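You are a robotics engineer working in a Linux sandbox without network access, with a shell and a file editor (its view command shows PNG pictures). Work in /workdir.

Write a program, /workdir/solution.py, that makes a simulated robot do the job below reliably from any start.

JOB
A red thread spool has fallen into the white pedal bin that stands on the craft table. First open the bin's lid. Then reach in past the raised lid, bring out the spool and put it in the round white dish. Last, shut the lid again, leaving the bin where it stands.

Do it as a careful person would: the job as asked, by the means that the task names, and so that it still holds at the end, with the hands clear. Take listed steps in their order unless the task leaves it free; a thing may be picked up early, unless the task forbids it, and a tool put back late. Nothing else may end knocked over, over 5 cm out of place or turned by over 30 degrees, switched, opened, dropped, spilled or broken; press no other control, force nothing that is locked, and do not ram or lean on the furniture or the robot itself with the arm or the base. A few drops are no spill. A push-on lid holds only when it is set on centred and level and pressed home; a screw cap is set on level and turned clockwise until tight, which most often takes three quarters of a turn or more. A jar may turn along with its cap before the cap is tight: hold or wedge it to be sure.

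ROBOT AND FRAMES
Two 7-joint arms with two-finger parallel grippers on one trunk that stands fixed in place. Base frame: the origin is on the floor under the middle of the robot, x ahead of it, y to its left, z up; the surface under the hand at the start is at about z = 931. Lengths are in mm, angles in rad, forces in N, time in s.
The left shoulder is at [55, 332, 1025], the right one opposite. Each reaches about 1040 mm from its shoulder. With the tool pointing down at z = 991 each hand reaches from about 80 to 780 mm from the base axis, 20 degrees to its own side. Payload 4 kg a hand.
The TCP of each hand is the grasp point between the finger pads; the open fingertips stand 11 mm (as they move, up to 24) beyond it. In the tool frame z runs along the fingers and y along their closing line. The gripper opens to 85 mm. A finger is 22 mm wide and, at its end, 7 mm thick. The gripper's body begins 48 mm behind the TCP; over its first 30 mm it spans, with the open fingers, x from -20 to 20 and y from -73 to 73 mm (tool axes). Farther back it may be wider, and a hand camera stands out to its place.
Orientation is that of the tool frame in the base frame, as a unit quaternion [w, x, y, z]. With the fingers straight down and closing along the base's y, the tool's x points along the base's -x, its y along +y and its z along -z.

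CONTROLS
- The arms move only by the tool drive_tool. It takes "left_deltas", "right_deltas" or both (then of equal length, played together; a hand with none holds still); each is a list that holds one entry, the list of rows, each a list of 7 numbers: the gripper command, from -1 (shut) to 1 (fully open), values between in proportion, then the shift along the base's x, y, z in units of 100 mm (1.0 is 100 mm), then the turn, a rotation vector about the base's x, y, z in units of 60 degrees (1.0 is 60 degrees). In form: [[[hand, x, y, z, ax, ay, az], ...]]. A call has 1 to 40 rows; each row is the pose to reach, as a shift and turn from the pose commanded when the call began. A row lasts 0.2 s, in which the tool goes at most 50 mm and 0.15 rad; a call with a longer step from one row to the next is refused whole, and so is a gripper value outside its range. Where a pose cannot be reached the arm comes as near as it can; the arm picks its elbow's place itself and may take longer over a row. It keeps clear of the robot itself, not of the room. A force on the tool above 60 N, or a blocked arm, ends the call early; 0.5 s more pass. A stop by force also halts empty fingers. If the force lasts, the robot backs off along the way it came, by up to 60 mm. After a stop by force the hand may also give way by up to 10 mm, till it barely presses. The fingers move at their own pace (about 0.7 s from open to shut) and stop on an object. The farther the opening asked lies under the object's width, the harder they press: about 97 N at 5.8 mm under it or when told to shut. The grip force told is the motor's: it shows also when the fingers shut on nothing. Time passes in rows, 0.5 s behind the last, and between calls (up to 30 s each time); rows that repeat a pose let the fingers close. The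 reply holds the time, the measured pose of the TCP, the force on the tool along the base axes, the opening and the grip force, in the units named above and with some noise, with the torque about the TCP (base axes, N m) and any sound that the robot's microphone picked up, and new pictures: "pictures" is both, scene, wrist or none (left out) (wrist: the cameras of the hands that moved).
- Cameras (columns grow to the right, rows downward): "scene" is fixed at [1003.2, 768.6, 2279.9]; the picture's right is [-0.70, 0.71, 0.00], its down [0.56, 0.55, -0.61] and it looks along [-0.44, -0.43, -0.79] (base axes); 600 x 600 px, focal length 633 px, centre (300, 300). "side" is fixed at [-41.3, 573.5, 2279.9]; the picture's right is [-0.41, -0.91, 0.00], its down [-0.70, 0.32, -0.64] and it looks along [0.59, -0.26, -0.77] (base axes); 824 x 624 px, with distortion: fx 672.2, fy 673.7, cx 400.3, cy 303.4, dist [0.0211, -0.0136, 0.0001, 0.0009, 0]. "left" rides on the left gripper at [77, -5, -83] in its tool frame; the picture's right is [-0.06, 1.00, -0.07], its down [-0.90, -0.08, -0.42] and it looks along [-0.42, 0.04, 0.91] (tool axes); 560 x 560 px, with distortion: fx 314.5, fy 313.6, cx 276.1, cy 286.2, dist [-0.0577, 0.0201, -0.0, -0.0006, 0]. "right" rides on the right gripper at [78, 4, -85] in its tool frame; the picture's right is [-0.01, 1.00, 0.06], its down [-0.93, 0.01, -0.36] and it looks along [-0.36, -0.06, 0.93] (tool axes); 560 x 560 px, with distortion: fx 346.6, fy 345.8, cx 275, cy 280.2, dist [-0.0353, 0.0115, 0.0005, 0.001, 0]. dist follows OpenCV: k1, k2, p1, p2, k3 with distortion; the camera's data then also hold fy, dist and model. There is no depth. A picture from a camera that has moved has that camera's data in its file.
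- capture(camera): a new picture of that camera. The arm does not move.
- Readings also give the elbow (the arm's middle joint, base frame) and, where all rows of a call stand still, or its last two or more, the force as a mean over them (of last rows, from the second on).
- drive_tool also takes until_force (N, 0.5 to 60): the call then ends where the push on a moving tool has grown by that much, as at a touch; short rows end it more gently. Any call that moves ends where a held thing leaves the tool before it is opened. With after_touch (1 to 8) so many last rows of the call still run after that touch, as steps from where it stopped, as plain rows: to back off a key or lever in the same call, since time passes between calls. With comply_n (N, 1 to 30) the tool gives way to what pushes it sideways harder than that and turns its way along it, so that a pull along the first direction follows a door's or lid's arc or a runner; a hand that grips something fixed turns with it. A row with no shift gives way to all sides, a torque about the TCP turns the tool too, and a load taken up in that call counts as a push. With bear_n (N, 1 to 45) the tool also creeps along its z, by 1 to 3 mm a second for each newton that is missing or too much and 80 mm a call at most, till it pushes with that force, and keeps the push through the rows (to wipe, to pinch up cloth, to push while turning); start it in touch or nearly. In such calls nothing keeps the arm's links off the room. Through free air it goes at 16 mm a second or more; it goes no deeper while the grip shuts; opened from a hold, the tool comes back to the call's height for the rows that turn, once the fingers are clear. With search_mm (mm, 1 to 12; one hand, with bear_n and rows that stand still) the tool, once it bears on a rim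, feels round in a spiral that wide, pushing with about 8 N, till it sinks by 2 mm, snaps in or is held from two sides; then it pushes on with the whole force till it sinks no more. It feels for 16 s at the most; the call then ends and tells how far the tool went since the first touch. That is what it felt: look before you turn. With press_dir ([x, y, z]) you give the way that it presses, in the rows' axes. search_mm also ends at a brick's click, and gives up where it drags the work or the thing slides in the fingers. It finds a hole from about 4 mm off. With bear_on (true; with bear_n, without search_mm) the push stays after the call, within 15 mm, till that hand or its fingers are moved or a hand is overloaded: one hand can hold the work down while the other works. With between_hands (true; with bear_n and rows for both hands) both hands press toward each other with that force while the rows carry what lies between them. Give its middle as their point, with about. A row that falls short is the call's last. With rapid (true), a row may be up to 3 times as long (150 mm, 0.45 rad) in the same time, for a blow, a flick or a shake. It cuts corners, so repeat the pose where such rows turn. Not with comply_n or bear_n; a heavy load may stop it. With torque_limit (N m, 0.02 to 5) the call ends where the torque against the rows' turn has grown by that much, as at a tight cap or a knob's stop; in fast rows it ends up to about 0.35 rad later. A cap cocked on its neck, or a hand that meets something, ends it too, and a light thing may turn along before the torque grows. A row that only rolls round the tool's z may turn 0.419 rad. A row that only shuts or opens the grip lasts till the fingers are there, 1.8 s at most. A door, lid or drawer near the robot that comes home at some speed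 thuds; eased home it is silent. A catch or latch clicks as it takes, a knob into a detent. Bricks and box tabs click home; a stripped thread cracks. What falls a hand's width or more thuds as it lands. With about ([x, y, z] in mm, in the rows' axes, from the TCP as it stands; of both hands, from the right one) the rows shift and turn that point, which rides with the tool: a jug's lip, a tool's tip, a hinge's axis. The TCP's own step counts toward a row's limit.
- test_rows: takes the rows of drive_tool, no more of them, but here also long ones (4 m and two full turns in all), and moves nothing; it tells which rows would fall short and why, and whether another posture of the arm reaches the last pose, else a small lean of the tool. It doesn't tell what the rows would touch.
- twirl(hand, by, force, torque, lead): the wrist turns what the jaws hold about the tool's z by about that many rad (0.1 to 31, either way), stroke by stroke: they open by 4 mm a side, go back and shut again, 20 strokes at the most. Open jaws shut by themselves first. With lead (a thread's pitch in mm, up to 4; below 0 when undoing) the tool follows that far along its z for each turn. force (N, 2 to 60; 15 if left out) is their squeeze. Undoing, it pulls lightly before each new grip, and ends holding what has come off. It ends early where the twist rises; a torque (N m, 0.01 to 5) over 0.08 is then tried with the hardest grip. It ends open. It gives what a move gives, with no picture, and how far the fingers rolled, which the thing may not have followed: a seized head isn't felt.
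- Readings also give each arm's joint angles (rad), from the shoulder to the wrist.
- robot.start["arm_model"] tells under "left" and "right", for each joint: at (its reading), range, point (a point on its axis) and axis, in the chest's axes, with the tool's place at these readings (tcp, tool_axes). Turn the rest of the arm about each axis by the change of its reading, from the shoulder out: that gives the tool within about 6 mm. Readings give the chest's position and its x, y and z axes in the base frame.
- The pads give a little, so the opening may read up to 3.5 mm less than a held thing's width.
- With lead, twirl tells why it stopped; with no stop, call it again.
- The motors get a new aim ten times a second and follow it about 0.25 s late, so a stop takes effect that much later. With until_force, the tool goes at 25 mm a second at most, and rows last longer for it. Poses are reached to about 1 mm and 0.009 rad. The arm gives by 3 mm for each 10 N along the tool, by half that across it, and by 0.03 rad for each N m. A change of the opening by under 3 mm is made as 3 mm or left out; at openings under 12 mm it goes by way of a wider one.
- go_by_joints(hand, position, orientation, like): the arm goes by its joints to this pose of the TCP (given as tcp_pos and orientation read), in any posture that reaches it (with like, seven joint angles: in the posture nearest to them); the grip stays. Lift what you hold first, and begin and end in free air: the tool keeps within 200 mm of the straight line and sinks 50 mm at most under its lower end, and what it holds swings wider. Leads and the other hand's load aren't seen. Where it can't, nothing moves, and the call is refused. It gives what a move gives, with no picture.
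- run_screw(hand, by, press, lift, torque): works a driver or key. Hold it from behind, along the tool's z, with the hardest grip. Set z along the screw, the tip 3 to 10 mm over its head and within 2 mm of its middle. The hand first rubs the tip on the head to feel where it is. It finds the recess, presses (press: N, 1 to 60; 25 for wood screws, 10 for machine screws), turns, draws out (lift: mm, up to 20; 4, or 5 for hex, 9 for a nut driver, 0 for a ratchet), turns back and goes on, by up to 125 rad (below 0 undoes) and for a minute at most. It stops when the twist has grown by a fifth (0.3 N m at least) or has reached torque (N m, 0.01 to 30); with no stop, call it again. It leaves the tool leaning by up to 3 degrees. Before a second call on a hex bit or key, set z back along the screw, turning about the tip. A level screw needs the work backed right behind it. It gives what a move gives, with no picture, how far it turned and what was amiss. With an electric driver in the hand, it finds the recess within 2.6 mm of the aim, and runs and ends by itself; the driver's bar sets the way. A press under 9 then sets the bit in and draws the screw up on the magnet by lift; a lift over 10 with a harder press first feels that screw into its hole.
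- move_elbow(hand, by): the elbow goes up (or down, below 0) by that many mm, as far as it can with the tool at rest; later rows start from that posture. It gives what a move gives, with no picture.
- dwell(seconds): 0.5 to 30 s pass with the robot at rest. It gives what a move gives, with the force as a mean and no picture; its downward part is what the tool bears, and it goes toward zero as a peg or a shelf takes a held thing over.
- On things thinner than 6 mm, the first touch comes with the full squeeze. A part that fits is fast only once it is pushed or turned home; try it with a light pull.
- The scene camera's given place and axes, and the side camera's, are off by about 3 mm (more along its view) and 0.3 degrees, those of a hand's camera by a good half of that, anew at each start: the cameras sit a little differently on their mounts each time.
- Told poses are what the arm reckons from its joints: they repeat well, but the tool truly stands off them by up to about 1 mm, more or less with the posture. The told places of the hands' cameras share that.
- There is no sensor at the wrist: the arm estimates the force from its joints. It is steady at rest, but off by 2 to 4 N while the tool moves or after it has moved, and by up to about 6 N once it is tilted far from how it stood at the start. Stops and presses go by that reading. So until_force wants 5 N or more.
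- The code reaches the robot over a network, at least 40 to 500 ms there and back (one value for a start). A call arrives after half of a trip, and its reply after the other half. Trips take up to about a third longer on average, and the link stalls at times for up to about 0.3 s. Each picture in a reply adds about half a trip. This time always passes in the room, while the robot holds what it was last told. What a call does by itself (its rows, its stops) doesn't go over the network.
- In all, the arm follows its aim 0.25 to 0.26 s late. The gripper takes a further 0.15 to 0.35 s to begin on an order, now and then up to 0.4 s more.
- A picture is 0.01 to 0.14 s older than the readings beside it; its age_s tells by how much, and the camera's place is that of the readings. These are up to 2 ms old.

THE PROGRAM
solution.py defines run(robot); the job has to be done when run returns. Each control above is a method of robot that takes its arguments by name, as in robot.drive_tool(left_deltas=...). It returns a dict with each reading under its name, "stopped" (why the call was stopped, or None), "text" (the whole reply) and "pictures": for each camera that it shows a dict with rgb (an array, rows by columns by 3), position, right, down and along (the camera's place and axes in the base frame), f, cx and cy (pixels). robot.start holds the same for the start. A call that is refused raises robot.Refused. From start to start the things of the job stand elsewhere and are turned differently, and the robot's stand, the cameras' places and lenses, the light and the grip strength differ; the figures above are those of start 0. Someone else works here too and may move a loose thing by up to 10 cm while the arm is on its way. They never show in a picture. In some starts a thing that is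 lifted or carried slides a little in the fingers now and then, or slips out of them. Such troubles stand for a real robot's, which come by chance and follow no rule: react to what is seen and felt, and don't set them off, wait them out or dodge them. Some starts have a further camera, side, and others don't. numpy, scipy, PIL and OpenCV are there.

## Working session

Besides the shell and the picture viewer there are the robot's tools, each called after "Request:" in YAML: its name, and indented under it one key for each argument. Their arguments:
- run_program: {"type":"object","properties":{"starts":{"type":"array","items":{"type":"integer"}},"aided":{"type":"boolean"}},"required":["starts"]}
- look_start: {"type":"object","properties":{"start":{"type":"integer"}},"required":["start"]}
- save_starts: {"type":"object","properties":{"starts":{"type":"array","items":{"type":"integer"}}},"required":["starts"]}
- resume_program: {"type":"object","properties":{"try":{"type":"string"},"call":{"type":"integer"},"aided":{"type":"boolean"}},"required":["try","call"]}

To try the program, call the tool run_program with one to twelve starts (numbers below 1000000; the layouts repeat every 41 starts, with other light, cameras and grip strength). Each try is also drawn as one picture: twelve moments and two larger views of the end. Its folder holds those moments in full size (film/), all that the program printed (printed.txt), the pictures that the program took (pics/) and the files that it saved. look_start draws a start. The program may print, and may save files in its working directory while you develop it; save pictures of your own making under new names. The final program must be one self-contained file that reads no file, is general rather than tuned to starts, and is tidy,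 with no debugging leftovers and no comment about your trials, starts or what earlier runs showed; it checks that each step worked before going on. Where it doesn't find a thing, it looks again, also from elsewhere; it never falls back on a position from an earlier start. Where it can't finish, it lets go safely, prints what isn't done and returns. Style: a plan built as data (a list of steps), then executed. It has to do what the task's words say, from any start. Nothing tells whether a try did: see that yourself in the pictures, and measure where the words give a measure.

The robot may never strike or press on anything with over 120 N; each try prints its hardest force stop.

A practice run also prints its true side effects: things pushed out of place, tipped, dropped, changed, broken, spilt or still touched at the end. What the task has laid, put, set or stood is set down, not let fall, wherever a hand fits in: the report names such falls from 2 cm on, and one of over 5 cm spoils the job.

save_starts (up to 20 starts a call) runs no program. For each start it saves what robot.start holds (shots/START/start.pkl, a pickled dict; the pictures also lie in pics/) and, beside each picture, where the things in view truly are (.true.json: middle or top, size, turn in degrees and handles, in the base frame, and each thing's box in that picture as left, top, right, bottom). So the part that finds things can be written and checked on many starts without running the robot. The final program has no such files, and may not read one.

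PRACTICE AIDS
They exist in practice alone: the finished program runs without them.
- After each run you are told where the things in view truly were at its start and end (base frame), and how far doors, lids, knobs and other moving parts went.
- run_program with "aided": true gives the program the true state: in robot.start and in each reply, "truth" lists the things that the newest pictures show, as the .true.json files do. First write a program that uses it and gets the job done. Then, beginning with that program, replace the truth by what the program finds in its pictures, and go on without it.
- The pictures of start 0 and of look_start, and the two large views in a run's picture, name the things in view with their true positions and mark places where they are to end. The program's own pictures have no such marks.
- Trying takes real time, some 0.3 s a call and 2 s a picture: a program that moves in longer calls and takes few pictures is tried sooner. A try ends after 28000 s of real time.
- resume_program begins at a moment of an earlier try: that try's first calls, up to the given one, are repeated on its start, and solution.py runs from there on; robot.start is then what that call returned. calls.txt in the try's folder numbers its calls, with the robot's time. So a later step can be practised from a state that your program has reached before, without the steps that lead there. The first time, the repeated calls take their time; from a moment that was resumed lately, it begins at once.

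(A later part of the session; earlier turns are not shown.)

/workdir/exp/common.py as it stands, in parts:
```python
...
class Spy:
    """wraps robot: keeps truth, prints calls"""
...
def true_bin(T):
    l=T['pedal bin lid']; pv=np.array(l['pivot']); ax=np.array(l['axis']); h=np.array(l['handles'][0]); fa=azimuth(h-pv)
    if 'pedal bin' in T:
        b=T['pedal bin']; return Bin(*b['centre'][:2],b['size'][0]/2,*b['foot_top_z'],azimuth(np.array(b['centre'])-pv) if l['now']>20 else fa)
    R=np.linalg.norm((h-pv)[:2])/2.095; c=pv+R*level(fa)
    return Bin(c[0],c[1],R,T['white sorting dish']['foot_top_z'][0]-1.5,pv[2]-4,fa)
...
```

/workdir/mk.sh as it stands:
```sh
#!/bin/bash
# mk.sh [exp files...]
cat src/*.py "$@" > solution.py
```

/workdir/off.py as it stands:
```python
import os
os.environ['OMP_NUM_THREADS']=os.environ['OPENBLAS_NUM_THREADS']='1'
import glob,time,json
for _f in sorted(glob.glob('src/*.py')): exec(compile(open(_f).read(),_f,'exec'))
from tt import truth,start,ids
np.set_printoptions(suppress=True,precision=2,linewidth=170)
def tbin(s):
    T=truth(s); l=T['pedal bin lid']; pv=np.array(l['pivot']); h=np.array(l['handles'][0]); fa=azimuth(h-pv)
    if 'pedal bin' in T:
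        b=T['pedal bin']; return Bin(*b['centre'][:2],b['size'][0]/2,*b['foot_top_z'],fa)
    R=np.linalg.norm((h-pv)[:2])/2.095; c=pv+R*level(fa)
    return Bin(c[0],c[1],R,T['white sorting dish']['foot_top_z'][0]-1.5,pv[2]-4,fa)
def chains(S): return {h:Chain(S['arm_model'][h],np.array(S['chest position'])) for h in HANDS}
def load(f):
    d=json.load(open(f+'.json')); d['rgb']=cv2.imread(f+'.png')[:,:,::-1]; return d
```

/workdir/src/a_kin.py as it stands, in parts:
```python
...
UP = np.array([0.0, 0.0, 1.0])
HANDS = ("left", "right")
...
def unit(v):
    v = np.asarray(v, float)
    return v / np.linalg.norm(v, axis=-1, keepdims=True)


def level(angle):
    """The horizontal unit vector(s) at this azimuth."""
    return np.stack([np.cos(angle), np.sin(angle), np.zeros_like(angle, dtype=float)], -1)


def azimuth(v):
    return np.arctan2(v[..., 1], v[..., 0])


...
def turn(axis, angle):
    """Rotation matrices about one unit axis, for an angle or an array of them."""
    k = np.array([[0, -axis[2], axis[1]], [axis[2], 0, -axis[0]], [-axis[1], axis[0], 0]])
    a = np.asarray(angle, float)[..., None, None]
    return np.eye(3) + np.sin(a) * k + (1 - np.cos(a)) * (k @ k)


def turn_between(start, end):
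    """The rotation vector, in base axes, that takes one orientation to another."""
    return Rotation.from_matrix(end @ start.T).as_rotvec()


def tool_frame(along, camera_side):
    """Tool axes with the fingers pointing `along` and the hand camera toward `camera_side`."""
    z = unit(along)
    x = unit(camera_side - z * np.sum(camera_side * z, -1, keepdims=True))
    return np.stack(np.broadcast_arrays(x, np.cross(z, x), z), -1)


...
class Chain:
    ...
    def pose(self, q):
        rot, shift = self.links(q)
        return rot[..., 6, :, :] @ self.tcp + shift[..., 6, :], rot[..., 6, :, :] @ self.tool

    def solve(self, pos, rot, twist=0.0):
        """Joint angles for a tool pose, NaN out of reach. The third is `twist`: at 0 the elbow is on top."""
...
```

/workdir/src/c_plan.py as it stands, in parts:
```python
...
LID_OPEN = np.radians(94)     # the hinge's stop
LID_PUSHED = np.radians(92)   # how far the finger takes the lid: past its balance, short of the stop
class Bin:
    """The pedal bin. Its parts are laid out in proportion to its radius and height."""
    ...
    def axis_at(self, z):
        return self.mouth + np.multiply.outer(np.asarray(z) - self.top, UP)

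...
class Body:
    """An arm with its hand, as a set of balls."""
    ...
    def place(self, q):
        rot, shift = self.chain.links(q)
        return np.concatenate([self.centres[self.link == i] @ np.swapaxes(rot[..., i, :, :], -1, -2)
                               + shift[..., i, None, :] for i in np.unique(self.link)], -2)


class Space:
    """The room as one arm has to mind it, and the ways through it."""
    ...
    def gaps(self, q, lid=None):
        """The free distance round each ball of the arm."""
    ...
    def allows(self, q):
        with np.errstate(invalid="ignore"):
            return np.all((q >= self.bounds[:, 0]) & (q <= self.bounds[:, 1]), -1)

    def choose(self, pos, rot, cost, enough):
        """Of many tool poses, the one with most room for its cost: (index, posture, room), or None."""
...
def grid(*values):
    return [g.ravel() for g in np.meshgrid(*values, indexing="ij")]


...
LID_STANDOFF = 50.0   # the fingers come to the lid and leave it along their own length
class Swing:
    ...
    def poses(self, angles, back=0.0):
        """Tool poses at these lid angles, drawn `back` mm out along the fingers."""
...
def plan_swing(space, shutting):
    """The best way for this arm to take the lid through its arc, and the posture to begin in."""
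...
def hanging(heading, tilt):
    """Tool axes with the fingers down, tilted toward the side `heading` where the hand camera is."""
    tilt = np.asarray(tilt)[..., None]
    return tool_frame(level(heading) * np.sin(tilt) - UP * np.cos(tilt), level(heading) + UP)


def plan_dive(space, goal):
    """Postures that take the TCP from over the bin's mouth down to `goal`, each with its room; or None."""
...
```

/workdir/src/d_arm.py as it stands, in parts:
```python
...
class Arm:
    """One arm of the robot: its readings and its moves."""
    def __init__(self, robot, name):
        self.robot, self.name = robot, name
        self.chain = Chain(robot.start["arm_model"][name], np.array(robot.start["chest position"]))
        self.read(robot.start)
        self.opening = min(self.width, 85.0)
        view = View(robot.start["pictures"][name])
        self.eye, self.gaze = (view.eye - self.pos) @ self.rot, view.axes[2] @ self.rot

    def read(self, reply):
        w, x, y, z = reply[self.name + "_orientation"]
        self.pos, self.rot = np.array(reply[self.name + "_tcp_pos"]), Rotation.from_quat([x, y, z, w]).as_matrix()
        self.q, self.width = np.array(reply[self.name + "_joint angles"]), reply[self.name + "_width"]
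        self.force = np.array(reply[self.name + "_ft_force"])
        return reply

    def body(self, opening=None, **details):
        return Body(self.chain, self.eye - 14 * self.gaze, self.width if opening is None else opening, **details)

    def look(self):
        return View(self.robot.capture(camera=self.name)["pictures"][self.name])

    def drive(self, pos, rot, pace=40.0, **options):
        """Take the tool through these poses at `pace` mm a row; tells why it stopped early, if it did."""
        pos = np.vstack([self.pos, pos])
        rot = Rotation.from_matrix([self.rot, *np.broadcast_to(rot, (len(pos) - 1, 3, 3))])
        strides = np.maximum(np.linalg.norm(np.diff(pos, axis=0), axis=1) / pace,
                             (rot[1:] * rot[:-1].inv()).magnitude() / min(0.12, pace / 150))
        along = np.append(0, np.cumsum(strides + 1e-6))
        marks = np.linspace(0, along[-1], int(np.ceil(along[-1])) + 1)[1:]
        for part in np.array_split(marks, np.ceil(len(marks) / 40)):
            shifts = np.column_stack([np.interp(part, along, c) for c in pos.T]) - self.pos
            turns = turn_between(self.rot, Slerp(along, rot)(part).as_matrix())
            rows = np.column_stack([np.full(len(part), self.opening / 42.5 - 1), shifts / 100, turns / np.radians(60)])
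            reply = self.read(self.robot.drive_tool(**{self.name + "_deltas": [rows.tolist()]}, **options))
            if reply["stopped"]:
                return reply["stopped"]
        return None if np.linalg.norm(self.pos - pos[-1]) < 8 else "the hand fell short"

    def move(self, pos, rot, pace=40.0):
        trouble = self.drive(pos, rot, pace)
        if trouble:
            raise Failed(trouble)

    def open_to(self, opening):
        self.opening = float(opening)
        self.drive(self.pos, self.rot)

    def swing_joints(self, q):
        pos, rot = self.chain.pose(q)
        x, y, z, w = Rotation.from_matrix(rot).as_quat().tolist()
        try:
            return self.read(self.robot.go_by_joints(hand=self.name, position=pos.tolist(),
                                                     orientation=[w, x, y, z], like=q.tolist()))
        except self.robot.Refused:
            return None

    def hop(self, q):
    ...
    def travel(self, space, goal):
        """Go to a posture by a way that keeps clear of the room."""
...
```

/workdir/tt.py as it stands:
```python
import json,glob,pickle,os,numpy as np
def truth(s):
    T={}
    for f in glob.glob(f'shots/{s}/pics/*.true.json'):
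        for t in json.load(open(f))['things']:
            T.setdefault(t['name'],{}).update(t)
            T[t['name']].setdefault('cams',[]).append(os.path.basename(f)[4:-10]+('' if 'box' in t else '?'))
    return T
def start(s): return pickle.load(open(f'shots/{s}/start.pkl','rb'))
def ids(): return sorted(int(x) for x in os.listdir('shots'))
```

```bash
cd /workdir && cat > exp/e3.py <<'EOF'

def run(robot):
    robot=Spy(robot,False); T=robot.T
    arms=[Arm(robot,h) for h in HANDS]
    B=true_bin(T); pv=np.array(T['pedal bin lid']['pivot'])
    def lid(): l=T['pedal bin lid']; print('LID',l['now'],'moved',(np.array(l['pivot'])-pv)@B.axes); return np.radians(l['now'])
    arm,other=sorted(arms,key=lambda a:np.linalg.norm((a.chain.shoulder-B.mouth)[:2]))
    def space(a,lid,hollow=False,clutter=60,**k):
        o=arms[1-arms.index(a)]; b=o.body()
        return Space(a.body(**k),B,lid,(b.place(o.q),b.radii),hollow,clutter)
    swing,q0=plan_swing(space(arm,0,clutter=0,opening=60,fingers=False),False)
    arm.open_to(swing.opening)
    arm.travel(space(arm,0),q0)
    arm.move(*swing.poses([swing.lowest]),10)
    arm.move(*swing.poses(np.linspace(swing.lowest,LID_PUSHED,40)),13)
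    arm.move(*swing.poses([LID_PUSHED],LID_STANDOFF),10)
    robot.capture(camera='scene')
    a=lid()
    sp=space(arm,a,True,0)
    P=plan_dive(sp,B.axis_at(B.foot+100+23.7))
    arm.travel(sp,P[0])
    arm.move(*arm.chain.pose(P),25)
    arm.look()
    rot=hanging(azimuth(B.mouth-arm.chain.shoulder),0.02)
    for i in range(14):
        r=arm.drive(B.axis_at(B.foot+92+21.7-3*i),rot,3)
        print(np.round(arm.pos-B.axis_at(B.foot+21.7),1),'cmd',92-3*i,'gap %.1f'%sp.gaps(arm.q).min(),arm.force,r or '')
        if arm.force[2]>22: break
    print(arm.q)
    robot.capture(camera='side'); robot.capture(camera='scene'); arm.look(); lid()
EOF
./mk.sh exp/common.py exp/e3.py
```

```text
(no output)
```

Request:
run_program:
  starts: [21,22]
  aided: true

```text
start 21: the program ran to its end; ended at 54 s after 29 calls; force stops 0; side effects: bin is still touched; picture: runs/017_start21/film.png
truly, at the start (base frame, mm): pedal bin lid middle [517.0, 510.0, 1378.0], turned to -0.0 degrees (shut 0.0, open 94.0); white sorting dish middle [902.0, 181.0, 990.0], turned 18.0 degrees; hello stamp middle [610.0, -385.0, 984.0], turned -94.0 degrees; brown powdered gift tag middle [624.0, -445.0, 971.0], turned -89.0 degrees; thanks stamp middle [672.0, -375.0, 984.0], turned -87.0 degrees; grey powdered gift tag middle [628.0, -497.0, 971.0], turned -93.0 degrees; pedal bin middle [517.0, 511.0, 1165.0], turned -14.0 degrees; black ink pad lid middle [770.0, -365.0, 989.0], turned -102.0 degrees; black ink pad middle [770.0, -365.0, 982.0], turned -102.0 degrees; pedal middle [481.0, 361.0, 1015.0], turned to -0.0 degrees (shut 0.0, open 6.0); watercolour card middle [763.0, -473.0, 972.0], turned -91.0 degrees; clear piercing ruler middle [763.0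, -175.0, 976.0], turned -165.0 degrees
truly, at the end (base frame, mm): pedal bin lid middle [552.0, 660.0, 1490.0], turned to 94.0 degrees (shut 0.0, open 94.0); thread spool middle [586.0, 469.0, 1019.0], turned -73.0 degrees; white sorting dish middle [902.0, 181.0, 990.0], turned 18.0 degrees; pedal bin middle [516.0, 511.0, 1165.0], turned -14.0 degrees; pedal middle [480.0, 361.0, 1015.0], turned to -0.0 degrees (shut 0.0, open 6.0); black fine-liner pen middle [659.0, 720.0, 977.0], turned -111.0 degrees; hello stamp middle [610.0, -385.0, 984.0], turned -94.0 degrees; fine-liner cap middle [713.0, 699.0, 977.0], turned -111.0 degrees; brown powdered gift tag middle [624.0, -445.0, 971.0], turned -89.0 degrees; thanks stamp middle [672.0, -375.0, 984.0], turned -87.0 degrees; grey powdered gift tag middle [628.0, -497.0, 971.0], turned -93.0 degrees; oblong card blank middle [682.0, 810.0, 971.0], turned -87.0 degrees; black ink pad lid middle [770.0, -365.0, 989.0], turned -102.0 degrees; black ink pad middle [770.0, -365.0, 982.0], turned -102.0 degrees; pink card strip middle [868.0, 744.0, 971.0], turned -63.0 degrees; yellow ink pad middle [950.0, 499.0, 983.0], turned -90.0 degrees
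truly, parts that move: pedal bin lid turns from 0 (shut) to 94 (open) degrees: -0 at the start, -0 to 94 on the way, 94 at the end; pedal turns from 0 (shut) to 6 (open) degrees: -0 at the start, -0 to -0 on the way, -0 at the end
LID 94.0 moved [0. 0. 0.]
[-0.3 -0.5 91.8] cmd 92 gap 5.8 [ 1.  -0.5  2.1] 
[ 0.7  0.6 89.6] cmd 89 gap 3.9 [ 2.1 -1.   1.5] 
[ 0.  -0.2 87.9] cmd 86 gap 3.0 [ 1.1 -0.2  1. ] 
[ 1.   1.6 87. ] cmd 83 gap 2.7 [ 0.4 -1.  -0.4] 
[ 0.4  0.8 87.3] cmd 80 gap 2.7 [-0.3 -1.9 -0.7] 
[ 1.6  2.1 87.4] cmd 77 gap 2.9 [ 1.1  0.2 -1.5] stopped in row 3 (left hand): the arm was blocked (forearm on something outside); the commanded pose is now the measured one
[ 1.9  2.  87. ] cmd 74 gap 2.2 [0.4 1.2 1.6] the hand fell short
[ 3.2  1.9 86.9] cmd 71 gap 2.6 [-0.2  0.1  0.8] stopped in row 2 (left hand): the arm was blocked (forearm on something outside); the commanded pose is now the measured one
[ 3.3  2.4 86.3] cmd 68 gap 2.0 [ 2.3 -1.6 -1. ] stopped in row 7 (left hand): the arm was blocked (forearm on something outside); the commanded pose is now the measured one
[ 5.3  1.9 86.6] cmd 65 gap 2.3 [ 0.4 -0.4 -0.1] stopped in row 8 (left hand): the arm was blocked (forearm on something outside); the commanded pose is now the measured one
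[ 4.9  3.5 86.4] cmd 62 gap 2.0 [ 0.9 -1.3 -0.1] stopped in row 7 (left hand): the arm was blocked (forearm on something outside); the commanded pose is now the measured one
[ 6.1  5.1 86. ] cmd 59 gap 1.9 [ 1.4 -1.1  0.8] stopped in row 7 (left hand): the arm was blocked (forearm on something outside); the commanded pose is now the measured one
[ 5.9  4.1 85.8] cmd 56 gap 1.9 [ 1.6  0.6 -4.9] stopped in row 8 (left hand): the arm was blocked (forearm on something outside); the commanded pose is now the measured one
[ 6.8  4.8 85.5] cmd 53 gap 1.6 [ 0.  -0.2  1. ] stopped in row 8 (left hand): the arm was blocked (forearm on something outside); the commanded pose is now the measured one
[-0.24  0.39  0.23  1.28 -0.1   1.39  0.08]
LID 94.0 moved [-0.74 -1.21  0.  ]

start 22: the program ran to its end; ended at 67 s after 27 calls; force stops 0; side effects: bin is still touched; picture: runs/017_start22/film.png
truly, at the start (base frame, mm): pedal bin lid middle [698.0, -200.0, 1302.0], turned to -0.0 degrees (shut 0.0, open 94.0); white sorting dish middle [704.0, -761.0, 925.0], turned -105.0 degrees; pedal middle [548.0, -183.0, 949.0], turned to 0.0 degrees (shut 0.0, open 6.0); pedal bin middle [699.0, -200.0, 1094.0], turned -96.0 degrees
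truly, at the end (base frame, mm): pedal bin lid middle [849.0, -217.0, 1413.0], turned to 94.0 degrees (shut 0.0, open 94.0); thread spool middle [699.0, -200.0, 953.0], turned -156.0 degrees; white sorting dish middle [704.0, -761.0, 925.0], turned -105.0 degrees; pedal bin middle [699.0, -200.0, 1094.0], turned -96.0 degrees; pedal middle [548.0, -184.0, 948.0], turned to 0.2 degrees (shut 0.0, open 6.0); black fine-liner pen middle [985.0, -213.0, 911.0], turned -149.0 degrees; oblong card blank middle [997.0, -131.0, 907.0], turned -133.0 degrees; fine-liner cap middle [1013.0, -260.0, 912.0], turned -149.0 degrees; pink card strip middle [1076.0, -339.0, 907.0], turned -120.0 degrees; yellow ink pad middle [963.0, -515.0, 916.0], turned -136.0 degrees; yellow ink pad lid middle [1071.0, -430.0, 913.0], turned -143.0 degrees; brown craft sheet middle [746.0, -629.0, 908.0], turned 43.0 degrees
truly, parts that move: pedal bin lid turns from 0 (shut) to 94 (open) degrees: -0 at the start, -0 to 94 on the way, 94 at the end; pedal turns from 0 (shut) to 6 (open) degrees: 0 at the start, 0 to 0.2 on the way, 0.2 at the end
LID 94.0 moved [0. 0. 0.]
[  0.    0.5 107.2] cmd 92 gap 3.5 [-0.4  0.2 -1.1] the hand fell short
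[  4.    0.8 107.5] cmd 89 gap 3.5 [-0.4  0.3 -0.1] stopped in row 7 (right hand): the arm was blocked (forearm on something outside); the commanded pose is now the measured one
[  2.9  -0.4 105.4] cmd 86 gap 4.0 [-1.4  1.2 -0.3] the hand fell short
[  2.7  -0.1 104.9] cmd 83 gap 3.6 [-0.5  0.1 -0.8] stopped in row 4 (right hand): the arm was blocked (forearm on something outside); the commanded pose is now the measured one
[  3.3  -0.2 103.4] cmd 80 gap 3.6 [-0.2  0.   1.3] the hand fell short
[  4.5   0.1 103.1] cmd 77 gap 3.4 [-1.6  0.6 -0.2] stopped in row 3 (right hand): the arm was blocked (forearm on something outside); the commanded pose is now the measured one
[ 4.4 -0.8 99.8] cmd 74 gap 5.3 [-0.1 -0.7 -0.2] stopped in row 10 (right hand): the arm was blocked (forearm on something outside); the commanded pose is now the measured one
[ 4.6 -0.7 99.9] cmd 71 gap 4.1 [-0.4  1.1 -0.3] stopped in row 10 (right hand): the arm was blocked (forearm on something outside); the commanded pose is now the measured one
[ 4.8 -2.8 99. ] cmd 68 gap 4.5 [-1.   1.7 -0.3] stopped in row 11 (right hand): the arm was blocked (forearm on something outside); the commanded pose is now the measured one
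[ 6.7 -0.7 99.5] cmd 65 gap 5.1 [-1.1  1.3 -0.9] stopped in row 11 (right hand): the arm was blocked (forearm on something outside); the commanded pose is now the measured one
[ 6.3 -1.  96.9] cmd 62 gap 4.5 [-0.1  0.6 -1. ] stopped in row 11 (right hand): the arm was blocked (forearm on something outside); the commanded pose is now the measured one
[ 6.  -0.6 96.4] cmd 59 gap 4.1 [-0.4  1.  -0.3] stopped in row 12 (right hand): the arm was blocked (forearm on something outside); the commanded pose is now the measured one
[ 6.8 -0.5 96.8] cmd 56 gap 5.0 [-0.8  0.8 -0.4] stopped in row 11 (right hand): the arm was blocked (forearm on something outside); the commanded pose is now the measured one
[ 9.2 -2.8 95.2] cmd 53 gap 3.6 [-1.9  0.9 -1.3] stopped in row 12 (right hand): the arm was blocked (forearm on something outside); the commanded pose is now the measured one
[ 0.2   0.85  0.01  0.64 -0.01  1.56  0.  ]
LID 94.0 moved [-0.11  0.99  0.  ]
```

```bash
cd /workdir
ls runs/017_start21/pics/*.png | tail -n 5; python - <<'EOF'
import cv2,glob,numpy as np
ims=[]
for r in ('017_start21','017_start22'):
    fs=sorted(glob.glob(f'runs/{r}/pics/*.png'))[-4:-1]
    row=[]
    for i,f in enumerate(fs):
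        im=cv2.imread(f)
        if i==0: im=(255*(im/255.)**0.55).astype(np.uint8)
        row.append(cv2.resize(im,(int(im.shape[1]*480/im.shape[0]),480)))
    ims.append(np.hstack(row))
w=max(i.shape[1] for i in ims)
cv2.imwrite('pics/m.png',np.vstack([np.pad(i,((0,0),(0,w-i.shape[1]),(0,0))) for i in ims]))
EOF
```

```text
runs/017_start21/pics/010_scene.png
runs/017_start21/pics/015_left.png
runs/017_start21/pics/034_side.png
runs/017_start21/pics/035_scene.png
runs/017_start21/pics/036_left.png
```

View /workdir/pics/m.png

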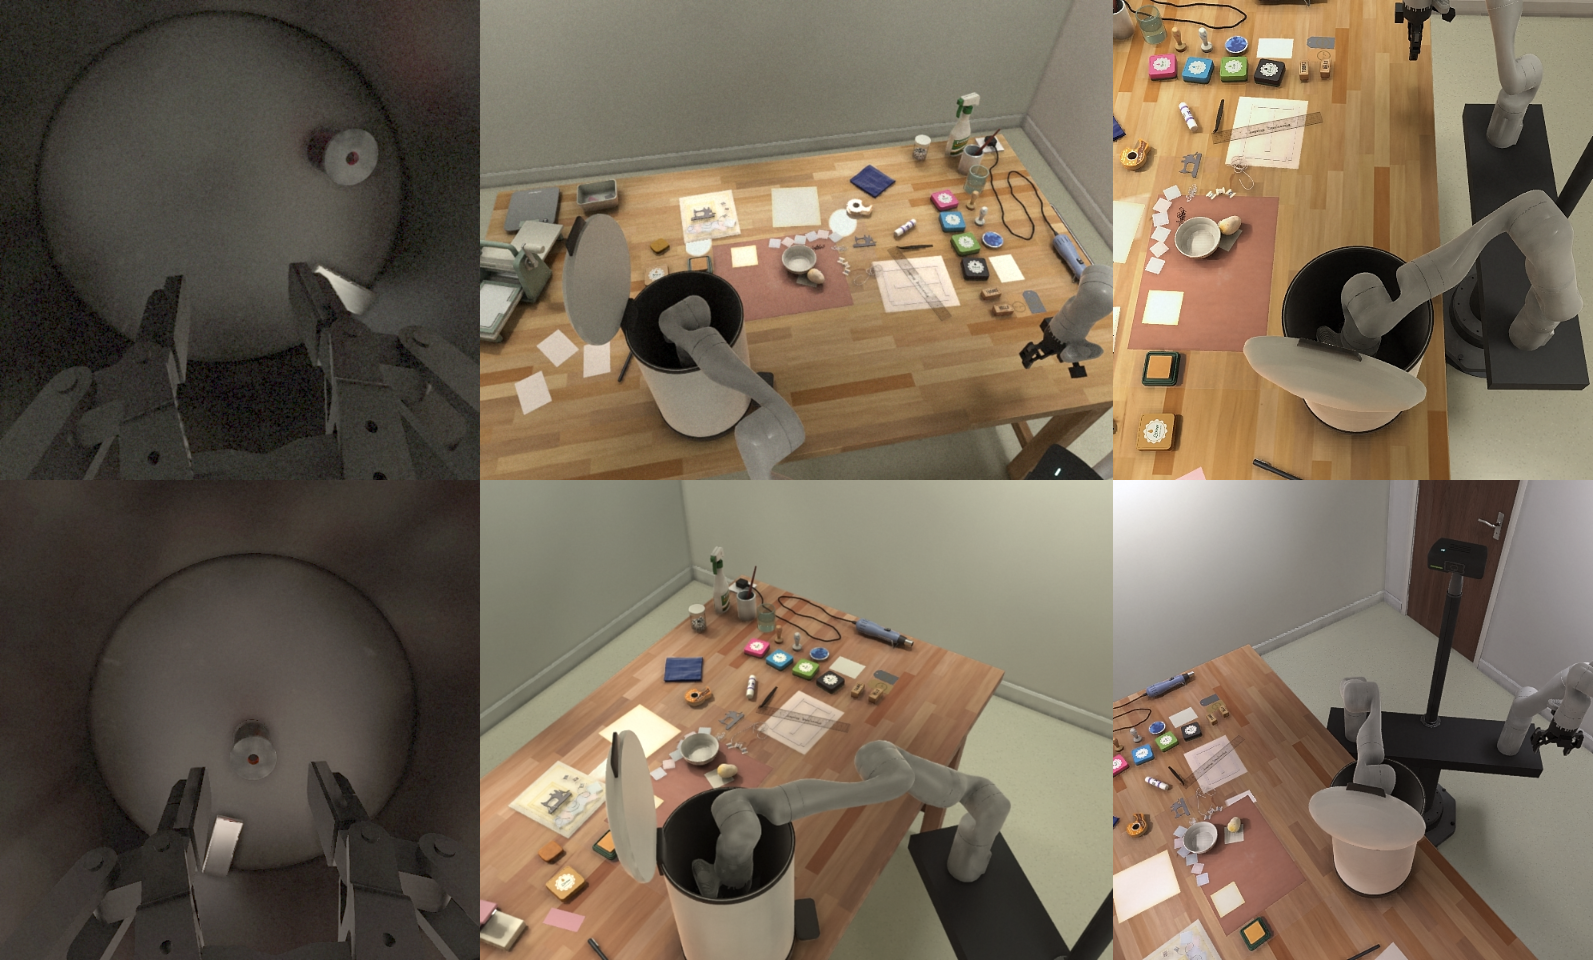

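```bash
cd /workdir && python - <<'EOF'
s=open('exp/e3.py').read()
i=s.index("    sp=space(arm,a,True,0)")
s=s[:i]+'''    other.open_to(0)
    sp=space(other,a,clutter=0,fingers=False)
    tip=B.axis_at(B.foot+0.127*B.height+25)+1.33*B.radius*level(B.facing)
    h,d,r=grid(azimuth(tip-other.chain.shoulder)+np.radians(np.arange(-60,61,15)),np.radians(np.arange(20,91,10)),np.radians((-90,0,90,180)))
    rot=hanging(h,np.pi/2-d)@turn(UP,r)
    i,q,room=sp.choose(tip-24.3*rot[:,:,2],rot,10*np.abs(d-1.4)+4*np.abs(r),25)
    print('press',np.degrees([h[i],d[i],r[i]]),q,room)
    other.travel(sp,q); other.look()
    R=rot[i]; p=other.pos.copy()
    for z in list(range(10,50,8))+list(range(46,76,2)):
        r=other.drive(p-z*UP,R,4,pictures='both')
        l=T['pedal bin lid']
        print(z,'tipz %.1f'%(other.pos+24.3*R[:,2]-B.foot)[2],other.force,'pedal',T['pedal']['now'],'lid',l['now'],(np.array(l['pivot'])-pv)@B.axes,r or '')
        if r: break
    robot.capture(camera='side')
    other.drive(p,R,2); robot.capture(camera='scene'); lid()
'''
open('exp/e4.py','w').write(s)
EOF
./mk.sh exp/common.py exp/e4.py
```

```text
(no output)
```

Request:
run_program:
  starts: [22]
  aided: true

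```text
start 22: the program ran to its end; ended at 49 s after 25 calls; force stops 0; side effects: bin pedal is still touched; picture: runs/018_start22/film.png
truly, at the start (base frame, mm): pedal bin lid middle [698.0, -200.0, 1302.0], turned to -0.0 degrees (shut 0.0, open 94.0); white sorting dish middle [704.0, -761.0, 925.0], turned -105.0 degrees; pedal middle [548.0, -183.0, 949.0], turned to 0.0 degrees (shut 0.0, open 6.0); pedal bin middle [699.0, -200.0, 1094.0], turned -96.0 degrees
truly, at the end (base frame, mm): pedal bin lid middle [849.0, -217.0, 1413.0], turned to 94.0 degrees (shut 0.0, open 94.0); white sorting dish middle [704.0, -761.0, 925.0], turned -105.0 degrees; pedal middle [548.0, -183.0, 942.0], turned to 1.6 degrees (shut 0.0, open 6.0); pedal bin middle [699.0, -200.0, 1094.0], turned -96.0 degrees
truly, parts that move: pedal bin lid turns from 0 (shut) to 94 (open) degrees: -0 at the start, -0 to 94 on the way, 94 at the end; pedal turns from 0 (shut) to 6 (open) degrees: 0 at the start, 0 to 6.5 on the way, 1.6 at the end
LID 94.0 moved [0. 0. 0.]
press [-62.32  50.     0.  ] [ 0.71  0.54  0.    1.53 -0.55  0.47  0.8 ] 29.54326326101676
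10 tipz 63.1 [-0.6  1.1  0.4] pedal 0.1 lid 94.0 [0. 0. 0.] 
18 tipz 55.1 [-0.3 -0.6  0.4] pedal 0.1 lid 94.0 [0. 0. 0.] 
26 tipz 46.3 [-0.8 -0.3 -0.1] pedal 1.8 lid 94.0 [0. 0. 0.] 
34 tipz 39.2 [ 0.5 -0.2  0.1] pedal 3.3 lid 94.0 [0. 0. 0.] 
42 tipz 30.8 [0.  0.3 0.4] pedal 5.1 lid 94.0 [0. 0. 0.] 
46 tipz 26.7 [0.  0.2 0.3] pedal 6.0 lid 94.0 [0. 0. 0.] 
48 tipz 24.7 [ 0.  -0.4  0.5] pedal 6.4 lid 94.0 [0. 0. 0.] 
50 tipz 24.1 [-0.4  0.3  1.8] pedal 6.5 lid 94.0 [0. 0. 0.] 
52 tipz 24.1 [ 0.4 -0.1  5.4] pedal 6.5 lid 94.0 [0. 0. 0.] 
54 tipz 23.9 [-0.4  2.  11. ] pedal 6.5 lid 94.0 [0. 0. 0.] 
56 tipz 23.8 [-3.3  4.5 18.8] pedal 6.5 lid 94.0 [0. 0. 0.] 
58 tipz 23.7 [-5.7  7.7 29. ] pedal 6.5 lid 94.0 [0. 0. 0.] the hand fell short
LID 94.0 moved [0. 0. 0.]
```

```bash
cd /workdir && ls runs/018_start22/pics/*.png | tail -n 6; python - <<'EOF'
import cv2,glob,numpy as np
L=sorted(glob.glob('runs/018_start22/pics/*left.png')); S=sorted(glob.glob('runs/018_start22/pics/*side.png'))
g=lambda f:(255*(cv2.imread(f)/255.)**0.6).astype(np.uint8)
s=g(S[-1])[440:624,340:524]
cv2.imwrite('pics/m.png',np.hstack([g(L[1]),g(L[-1]),cv2.resize(s,(560,560))]))
EOF
```

```text
runs/018_start22/pics/024_left.png
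runs/018_start22/pics/024_scene.png
runs/018_start22/pics/025_left.png
runs/018_start22/pics/025_scene.png
runs/018_start22/pics/026_side.png
runs/018_start22/pics/029_scene.png
```

View /workdir/pics/m.png

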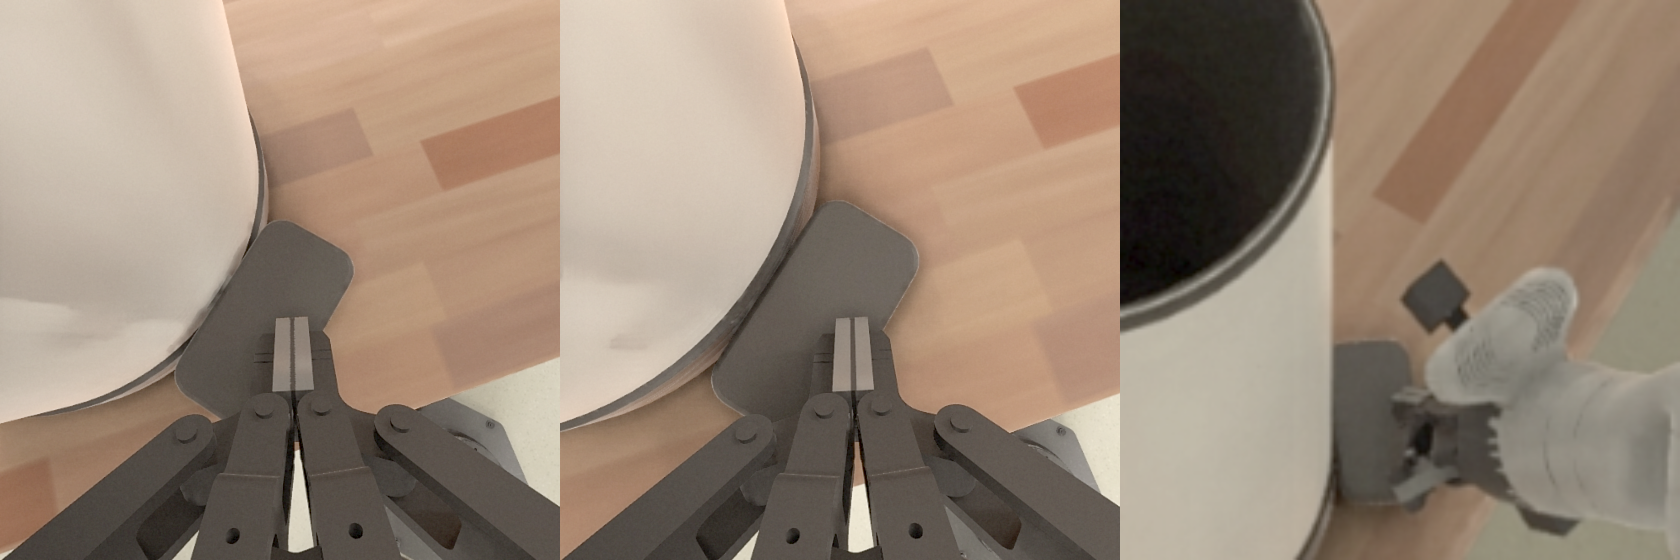

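```bash
cd /workdir && python - <<'EOF'
s=open('src/d_arm.py').read()
i=s.index('    def drive(');j=s.index('    def move(')
s=s[:i]+'''    def drive(self, pos, rot, pace=40.0, **options):
        """Take the tool through these poses at `pace` mm a row; tells why it stopped early, if it did."""
        pos = np.vstack([self.aim[0], pos])
        rot = Rotation.from_matrix([self.aim[1], *np.broadcast_to(rot, (len(pos) - 1, 3, 3))])
        strides = np.maximum(np.linalg.norm(np.diff(pos, axis=0), axis=1) / pace,
                             (rot[1:] * rot[:-1].inv()).magnitude() / min(0.12, pace / 150))
        along = np.append(0, np.cumsum(strides + 1e-6))
        marks = np.linspace(0, along[-1], int(np.ceil(along[-1])) + 1)[1:]
        for part in np.array_split(marks, np.ceil(len(marks) / 40)):
            places = np.column_stack([np.interp(part, along, c) for c in pos.T])
            frames = Slerp(along, rot)(part).as_matrix()
            rows = np.column_stack([np.full(len(part), self.opening / 42.5 - 1), (places - self.aim[0]) / 100,
                                    turn_between(self.aim[1], frames) / np.radians(60)])
            reply = self.read(self.robot.drive_tool(**{self.name + "_deltas": [rows.tolist()]}, **options))
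            if reply["stopped"]:
                self.aim = self.pos, self.rot
                return reply["stopped"]
            self.aim = places[-1], frames[-1]
        slack = 6 + 0.4 * np.linalg.norm(self.force)
        return None if np.linalg.norm(self.pos - pos[-1]) < slack else "the hand fell short"

'''+s[j:]
s=s.replace("self.drive(self.pos, self.rot)","self.drive(*self.aim)")
s=s.replace("        self.opening = min(self.width, 85.0)\n","        self.aim, self.opening = (self.pos, self.rot), min(self.width, 85.0)\n")
s=s.replace('''            return self.read(self.robot.go_by_joints(hand=self.name, position=pos.tolist(),
                                                     orientation=[w, x, y, z], like=q.tolist()))
        except self.robot.Refused:
            return None
''','''            self.read(self.robot.go_by_joints(hand=self.name, position=pos.tolist(), orientation=[w, x, y, z],
                                              like=q.tolist()))
        except self.robot.Refused:
            return False
        self.aim = self.pos, self.rot
        return True
''')
open('src/d_arm.py','w').write(s)
s=open('exp/e4.py').read()
s=s.replace("list(range(10,50,8))+list(range(46,76,2))","[48,54,58,62,65,68,71,73,75,77]")
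s=s.replace("        if r: break\n","        if r or np.linalg.norm(other.force)>50: break\n")
s+='''    other.move(p+60*UP+60*level(B.facing),R)
    # pull the near rim from inside with the picker
    arm.open_to(0)
    sp=space(arm,a,True,0)
    tw=azimuth(B.mouth-arm.chain.shoulder)
    R=hanging(tw,0.15); p=B.mouth-(B.radius-45)*level(tw)+5*UP
    arm.travel(sp,arm.chain.solve(p+40*UP,R)); arm.move(p,R,10)
    for d in range(16,81,8):
        r=arm.drive(p-d*level(tw),R,4,pictures='both'); l=T['pedal bin lid']
        print(d,arm.force@B.axes,'lid',l['now'],(np.array(l['pivot'])-pv)@B.axes,r or '')
'''
open('exp/e4.py','w').write(s)
EOF
./mk.sh exp/common.py exp/e4.py
```

```text
(no output)
```

Request:
run_program:
  starts: [22]
  aided: true

```text
start 22: the program crashed; ended at 48 s after 19 calls; force stops 0; side effects: none; picture: runs/019_start22/film.png
truly, at the start (base frame, mm): pedal bin lid middle [698.0, -200.0, 1302.0], turned to -0.0 degrees (shut 0.0, open 94.0); white sorting dish middle [704.0, -761.0, 925.0], turned -105.0 degrees; pedal middle [548.0, -183.0, 949.0], turned to 0.0 degrees (shut 0.0, open 6.0); pedal bin middle [699.0, -200.0, 1094.0], turned -96.0 degrees
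truly, at the end (base frame, mm): pedal bin lid middle [849.0, -217.0, 1413.0], turned to 94.0 degrees (shut 0.0, open 94.0); white sorting dish middle [704.0, -761.0, 925.0], turned -105.0 degrees; pedal middle [548.0, -183.0, 946.0], turned to 0.7 degrees (shut 0.0, open 6.0); pedal bin middle [699.0, -200.0, 1094.0], turned -96.0 degrees
truly, parts that move: pedal bin lid turns from 0 (shut) to 94 (open) degrees: -0 at the start, -0 to 94 on the way, 94 at the end; pedal turns from 0 (shut) to 6 (open) degrees: 0 at the start, 0 to 6.5 on the way, 0.7 at the end
LID 94.0 moved [0. 0. 0.]
press [-62.32  50.     0.  ] [ 0.71  0.54  0.    1.53 -0.55  0.47  0.8 ] 29.54326326101676
48 tipz 25.0 [ 0.7  0.  -0.4] pedal 6.4 lid 94.0 [0. 0. 0.] 
54 tipz 24.1 [-0.8  1.9  5.3] pedal 6.5 lid 94.0 [0. 0. 0.] 
58 tipz 24.0 [-2.7  3.4  9.9] pedal 6.5 lid 94.0 [0. 0. 0.] 
62 tipz 23.9 [-4.4  5.  14.6] pedal 6.5 lid 94.0 [0. 0. 0.] the hand fell short
LID 94.0 moved [0. 0. 0.]
Traceback (most recent call last):
  File "solution.py", line 631, in run
    arm.travel(sp,arm.chain.solve(p+40*UP,R)); arm.move(p,R,10)
    ~~~~~~~~~~^^^^^^^^^^^^^^^^^^^^^^^^^^^^^^^
  File "solution.py", line 538, in travel
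    path = next((p for p in space.paths(self.q, goal, 45.0) if space.room(p) > need), None)
  File "solution.py", line 538, in <genexpr>
    path = next((p for p in space.paths(self.q, goal, 45.0) if space.room(p) > need), None)
                            ~~~~~~~~~~~^^^^^^^^^^^^^^^^^^^^
  File "solution.py", line 320, in paths
    yield ndimage.zoom(self.smooth([start, *corners, goal], enough), (2, 1), order=1, mode="nearest")
                       ~~~~~~~~~~~^^^^^^^^^^^^^^^^^^^^^^^^^^^^^^^^^
  File "solution.py", line 290, in smooth
    count = int(np.clip(along[-1] / 0.1, 16, 36))
ValueError: cannot convert float NaN to integer
```

```bash
cd /workdir && python - <<'EOF'
s=open('src/d_arm.py').read()
s=s.replace("slack = 6 + 0.4 * np.linalg.norm(self.force)","slack = 6 + np.linalg.norm(self.force)")
open('src/d_arm.py','w').write(s)
s=open('exp/e4.py').read()
s=s.replace("[48,54,58,62,65,68,71,73,75,77]","[54,62,68,73,77,81,84,87,90]")
s=s.replace('''    R=hanging(tw,0.15); p=B.mouth-(B.radius-45)*level(tw)+5*UP
    arm.travel(sp,arm.chain.solve(p+40*UP,R)); arm.move(p,R,10)
''','''    p=B.mouth-(B.radius-45)*level(tw)+8*UP
    t=np.radians(np.arange(0,50,5)); rot=hanging(tw+0*t,t)
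    i,q,room=sp.choose(np.tile(p+30*UP,(len(t),1)),rot,100*t,5); R=rot[i]; print(t[i],room)
    arm.travel(sp,q); arm.move(p,R,10)
''')
open('exp/e4.py','w').write(s)
EOF
./mk.sh exp/common.py exp/e4.py
```

```text
(no output)
```

Request:
run_program:
  starts: [22]
  aided: true

```text
start 22: the program ran to its end; ended at 76 s after 36 calls; force stops 0; side effects: bin was pushed out of place; bin is still touched; picture: runs/020_start22/film.png
truly, at the start (base frame, mm): pedal bin lid middle [698.0, -200.0, 1302.0], turned to -0.0 degrees (shut 0.0, open 94.0); white sorting dish middle [704.0, -761.0, 925.0], turned -105.0 degrees; pedal middle [548.0, -183.0, 949.0], turned to 0.0 degrees (shut 0.0, open 6.0); pedal bin middle [699.0, -200.0, 1094.0], turned -96.0 degrees
truly, at the end (base frame, mm): pedal bin lid middle [783.0, -226.0, 1443.0], turned to 94.0 degrees (shut 0.0, open 94.0); thread spool middle [690.0, -200.0, 969.0], turned -155.0 degrees; white sorting dish middle [704.0, -761.0, 925.0], turned -105.0 degrees; pedal middle [541.0, -185.0, 944.0], turned to 0.5 degrees (shut 0.0, open 6.0); pedal bin middle [673.0, -204.0, 1109.0], turned -95.0 degrees
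truly, parts that move: pedal bin lid turns from 0 (shut) to 94 (open) degrees: -0 at the start, -0 to 94 on the way, 94 at the end; pedal turns from 0 (shut) to 6 (open) degrees: 0 at the start, 0 to 6.5 on the way, 0.5 at the end
LID 94.0 moved [0. 0. 0.]
press [-62.32  50.     0.  ] [ 0.71  0.54  0.    1.53 -0.55  0.47  0.8 ] 29.54326326101676
54 tipz 24.0 [-1.8  1.6  5.4] pedal 6.5 lid 94.0 [0. 0. 0.] 
62 tipz 23.8 [-4.2  4.9 14.6] pedal 6.5 lid 94.0 [0. 0. 0.] 
68 tipz 23.7 [-6.4  7.  21.7] pedal 6.5 lid 94.0 [0. 0. 0.] 
73 tipz 23.6 [-8.1  8.9 27.6] pedal 6.5 lid 94.0 [0. 0. 0.] 
77 tipz 23.5 [-9.4 10.1 32.3] pedal 6.5 lid 94.0 [0. 0. 0.] 
81 tipz 23.5 [-11.2  11.7  37. ] pedal 6.5 lid 94.0 [0. 0. 0.] 
84 tipz 23.5 [-12.4  13.3  40.4] pedal 6.5 lid 94.0 [0. 0. 0.] 
87 tipz 23.5 [-13.3  14.7  43.9] pedal 6.5 lid 94.0 [0. 0. 0.] 
90 tipz 23.4 [-14.4  15.9  47.4] pedal 6.5 lid 94.0 [0. 0. 0.] 
LID 94.0 moved [0. 0. 0.]
0.4363323129985824 36.705894676415575
16 [ 0.26 -0.57 -1.8 ] lid 94.0 [0. 0. 0.] 
24 [ 0.49  0.15 -2.7 ] lid 94.0 [0. 0. 0.] 
32 [-9.74 -3.79 -0.4 ] lid 94.0 [0.99 0.11 0.  ] 
40 [-11.1   -3.33   0.1 ] lid 94.0 [8.73 2.97 5.  ] 
48 [-10.78  -2.59   0.8 ] lid 94.0 [16.46  5.83 10.  ] 
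56 [-10.67  -3.59  -0.2 ] lid 94.0 [25.3   7.81 15.  ] 
64 [-9.19 -3.32  0.8 ] lid 94.0 [32.26  8.57 19.  ] 
72 [-9.92 -3.1   0.7 ] lid 94.0 [41.2   9.56 23.  ] 
80 [-9.34 -2.94 -1.6 ] lid 94.0 [48.94 12.42 28.  ]
```

```bash
cd /workdir
cat > t1.py <<'EOF'
from off import *
tops={4:68,13:70,21:70,22:68,24:68,26:75,0:70,20:70,18:67}
def lowest(c,B,ob,off=0):
    sp=Space(Body(c,(84,0,-96),34),B,LID_OPEN,ob,True)
    tw=azimuth(B.mouth-c.shoulder)
    z,t,side=grid(np.arange(30,110,1.),np.radians(np.arange(-12,17,1)),np.radians((-8,-4,0,4,8)))
    al=unit(-UP+np.outer(np.tan(t),level(tw))+np.outer(np.tan(side),level(tw+np.pi/2)))
    best=(999,)
    for roll in (0,1.57):
        rot=tool_frame(al,level(tw+roll))
        q=c.solve(B.axis_at(B.foot+z)+off*level(tw)-23.7*al,rot); ok=sp.allows(q)
        g=np.full(len(z),-9.); g[ok]=sp.gaps(q[ok]).min(-1)
        i=np.argmin(np.where(g>3,z-g*.01,999))
        if g[i]>3: best=min(best,(int(z[i]),int(np.degrees(t[i]).round())))
    return best
for s,top in tops.items():
    S=start(s); B=tbin(s); C=chains(S); h,o=sorted(HANDS,key=lambda h:np.linalg.norm((C[h].shoulder-B.mouth)[:2])); c=C[h]
    ob=(np.array([[0,0,-1000.]]),np.array([1.])); tw=azimuth(B.mouth-c.shoulder)
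    out=[]
    for d in (0,20,40,60,80,110,140,180):
        p=B.params.copy(); p[:2]-=d*level(tw)[:2]; out.append(lowest(c,Bin(*p),ob))
    print(s,'top',top,'D',int(np.linalg.norm((B.mouth-c.shoulder)[:2])),out,'| spool near/far',lowest(c,B,ob,-70),lowest(c,B,ob,70))
EOF
python t1.py
```

```text
4 top 68 D 647 [(69, 12), (66, 10), (62, 8), (58, 6), (54, 5), (47, 3), (39, 0), (30, -3)] | spool near/far (999,) (999,)
13 top 70 D 524 [(66, 7), (63, 4), (59, 4), (56, 1), (52, 1), (46, -2), (40, -4), (33, -4)] | spool near/far (65, -5) (79, 15)
21 top 70 D 491 [(86, 4), (81, 1), (78, 1), (74, -2), (70, -2), (64, -4), (58, -4), (52, -7)] | spool near/far (86, -6) (97, 15)
22 top 68 D 652 [(83, 9), (78, 8), (73, 6), (68, 3), (62, 3), (52, 0), (41, -4), (30, -4)] | spool near/far (89, -7) (105, 16)
24 top 68 D 560 [(75, 8), (72, 5), (67, 5), (63, 2), (58, 0), (50, -2), (43, -2), (32, -6)] | spool near/far (72, -2) (91, 16)
26 top 75 D 526 [(80, 9), (77, 7), (74, 6), (72, 3), (69, 3), (65, 0), (60, -2), (56, -4)] | spool near/far (85, -8) (999,)
0 top 70 D 513 [(53, 0), (46, -2), (39, -2), (32, -2), (30, -5), (30, -6), (30, -11), (30, -9)] | spool near/far (60, -10) (59, 10)
20 top 70 D 523 [(52, -1), (45, -1), (37, -3), (30, -3), (30, -6), (30, -6), (30, -11), (30, -8)] | spool near/far (57, -8) (58, 11)
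18 top 67 D 687 [(46, 7), (39, 5), (33, 2), (30, 2), (30, -1), (30, 0), (30, 0), (30, 0)] | spool near/far (51, -8) (999,)
```

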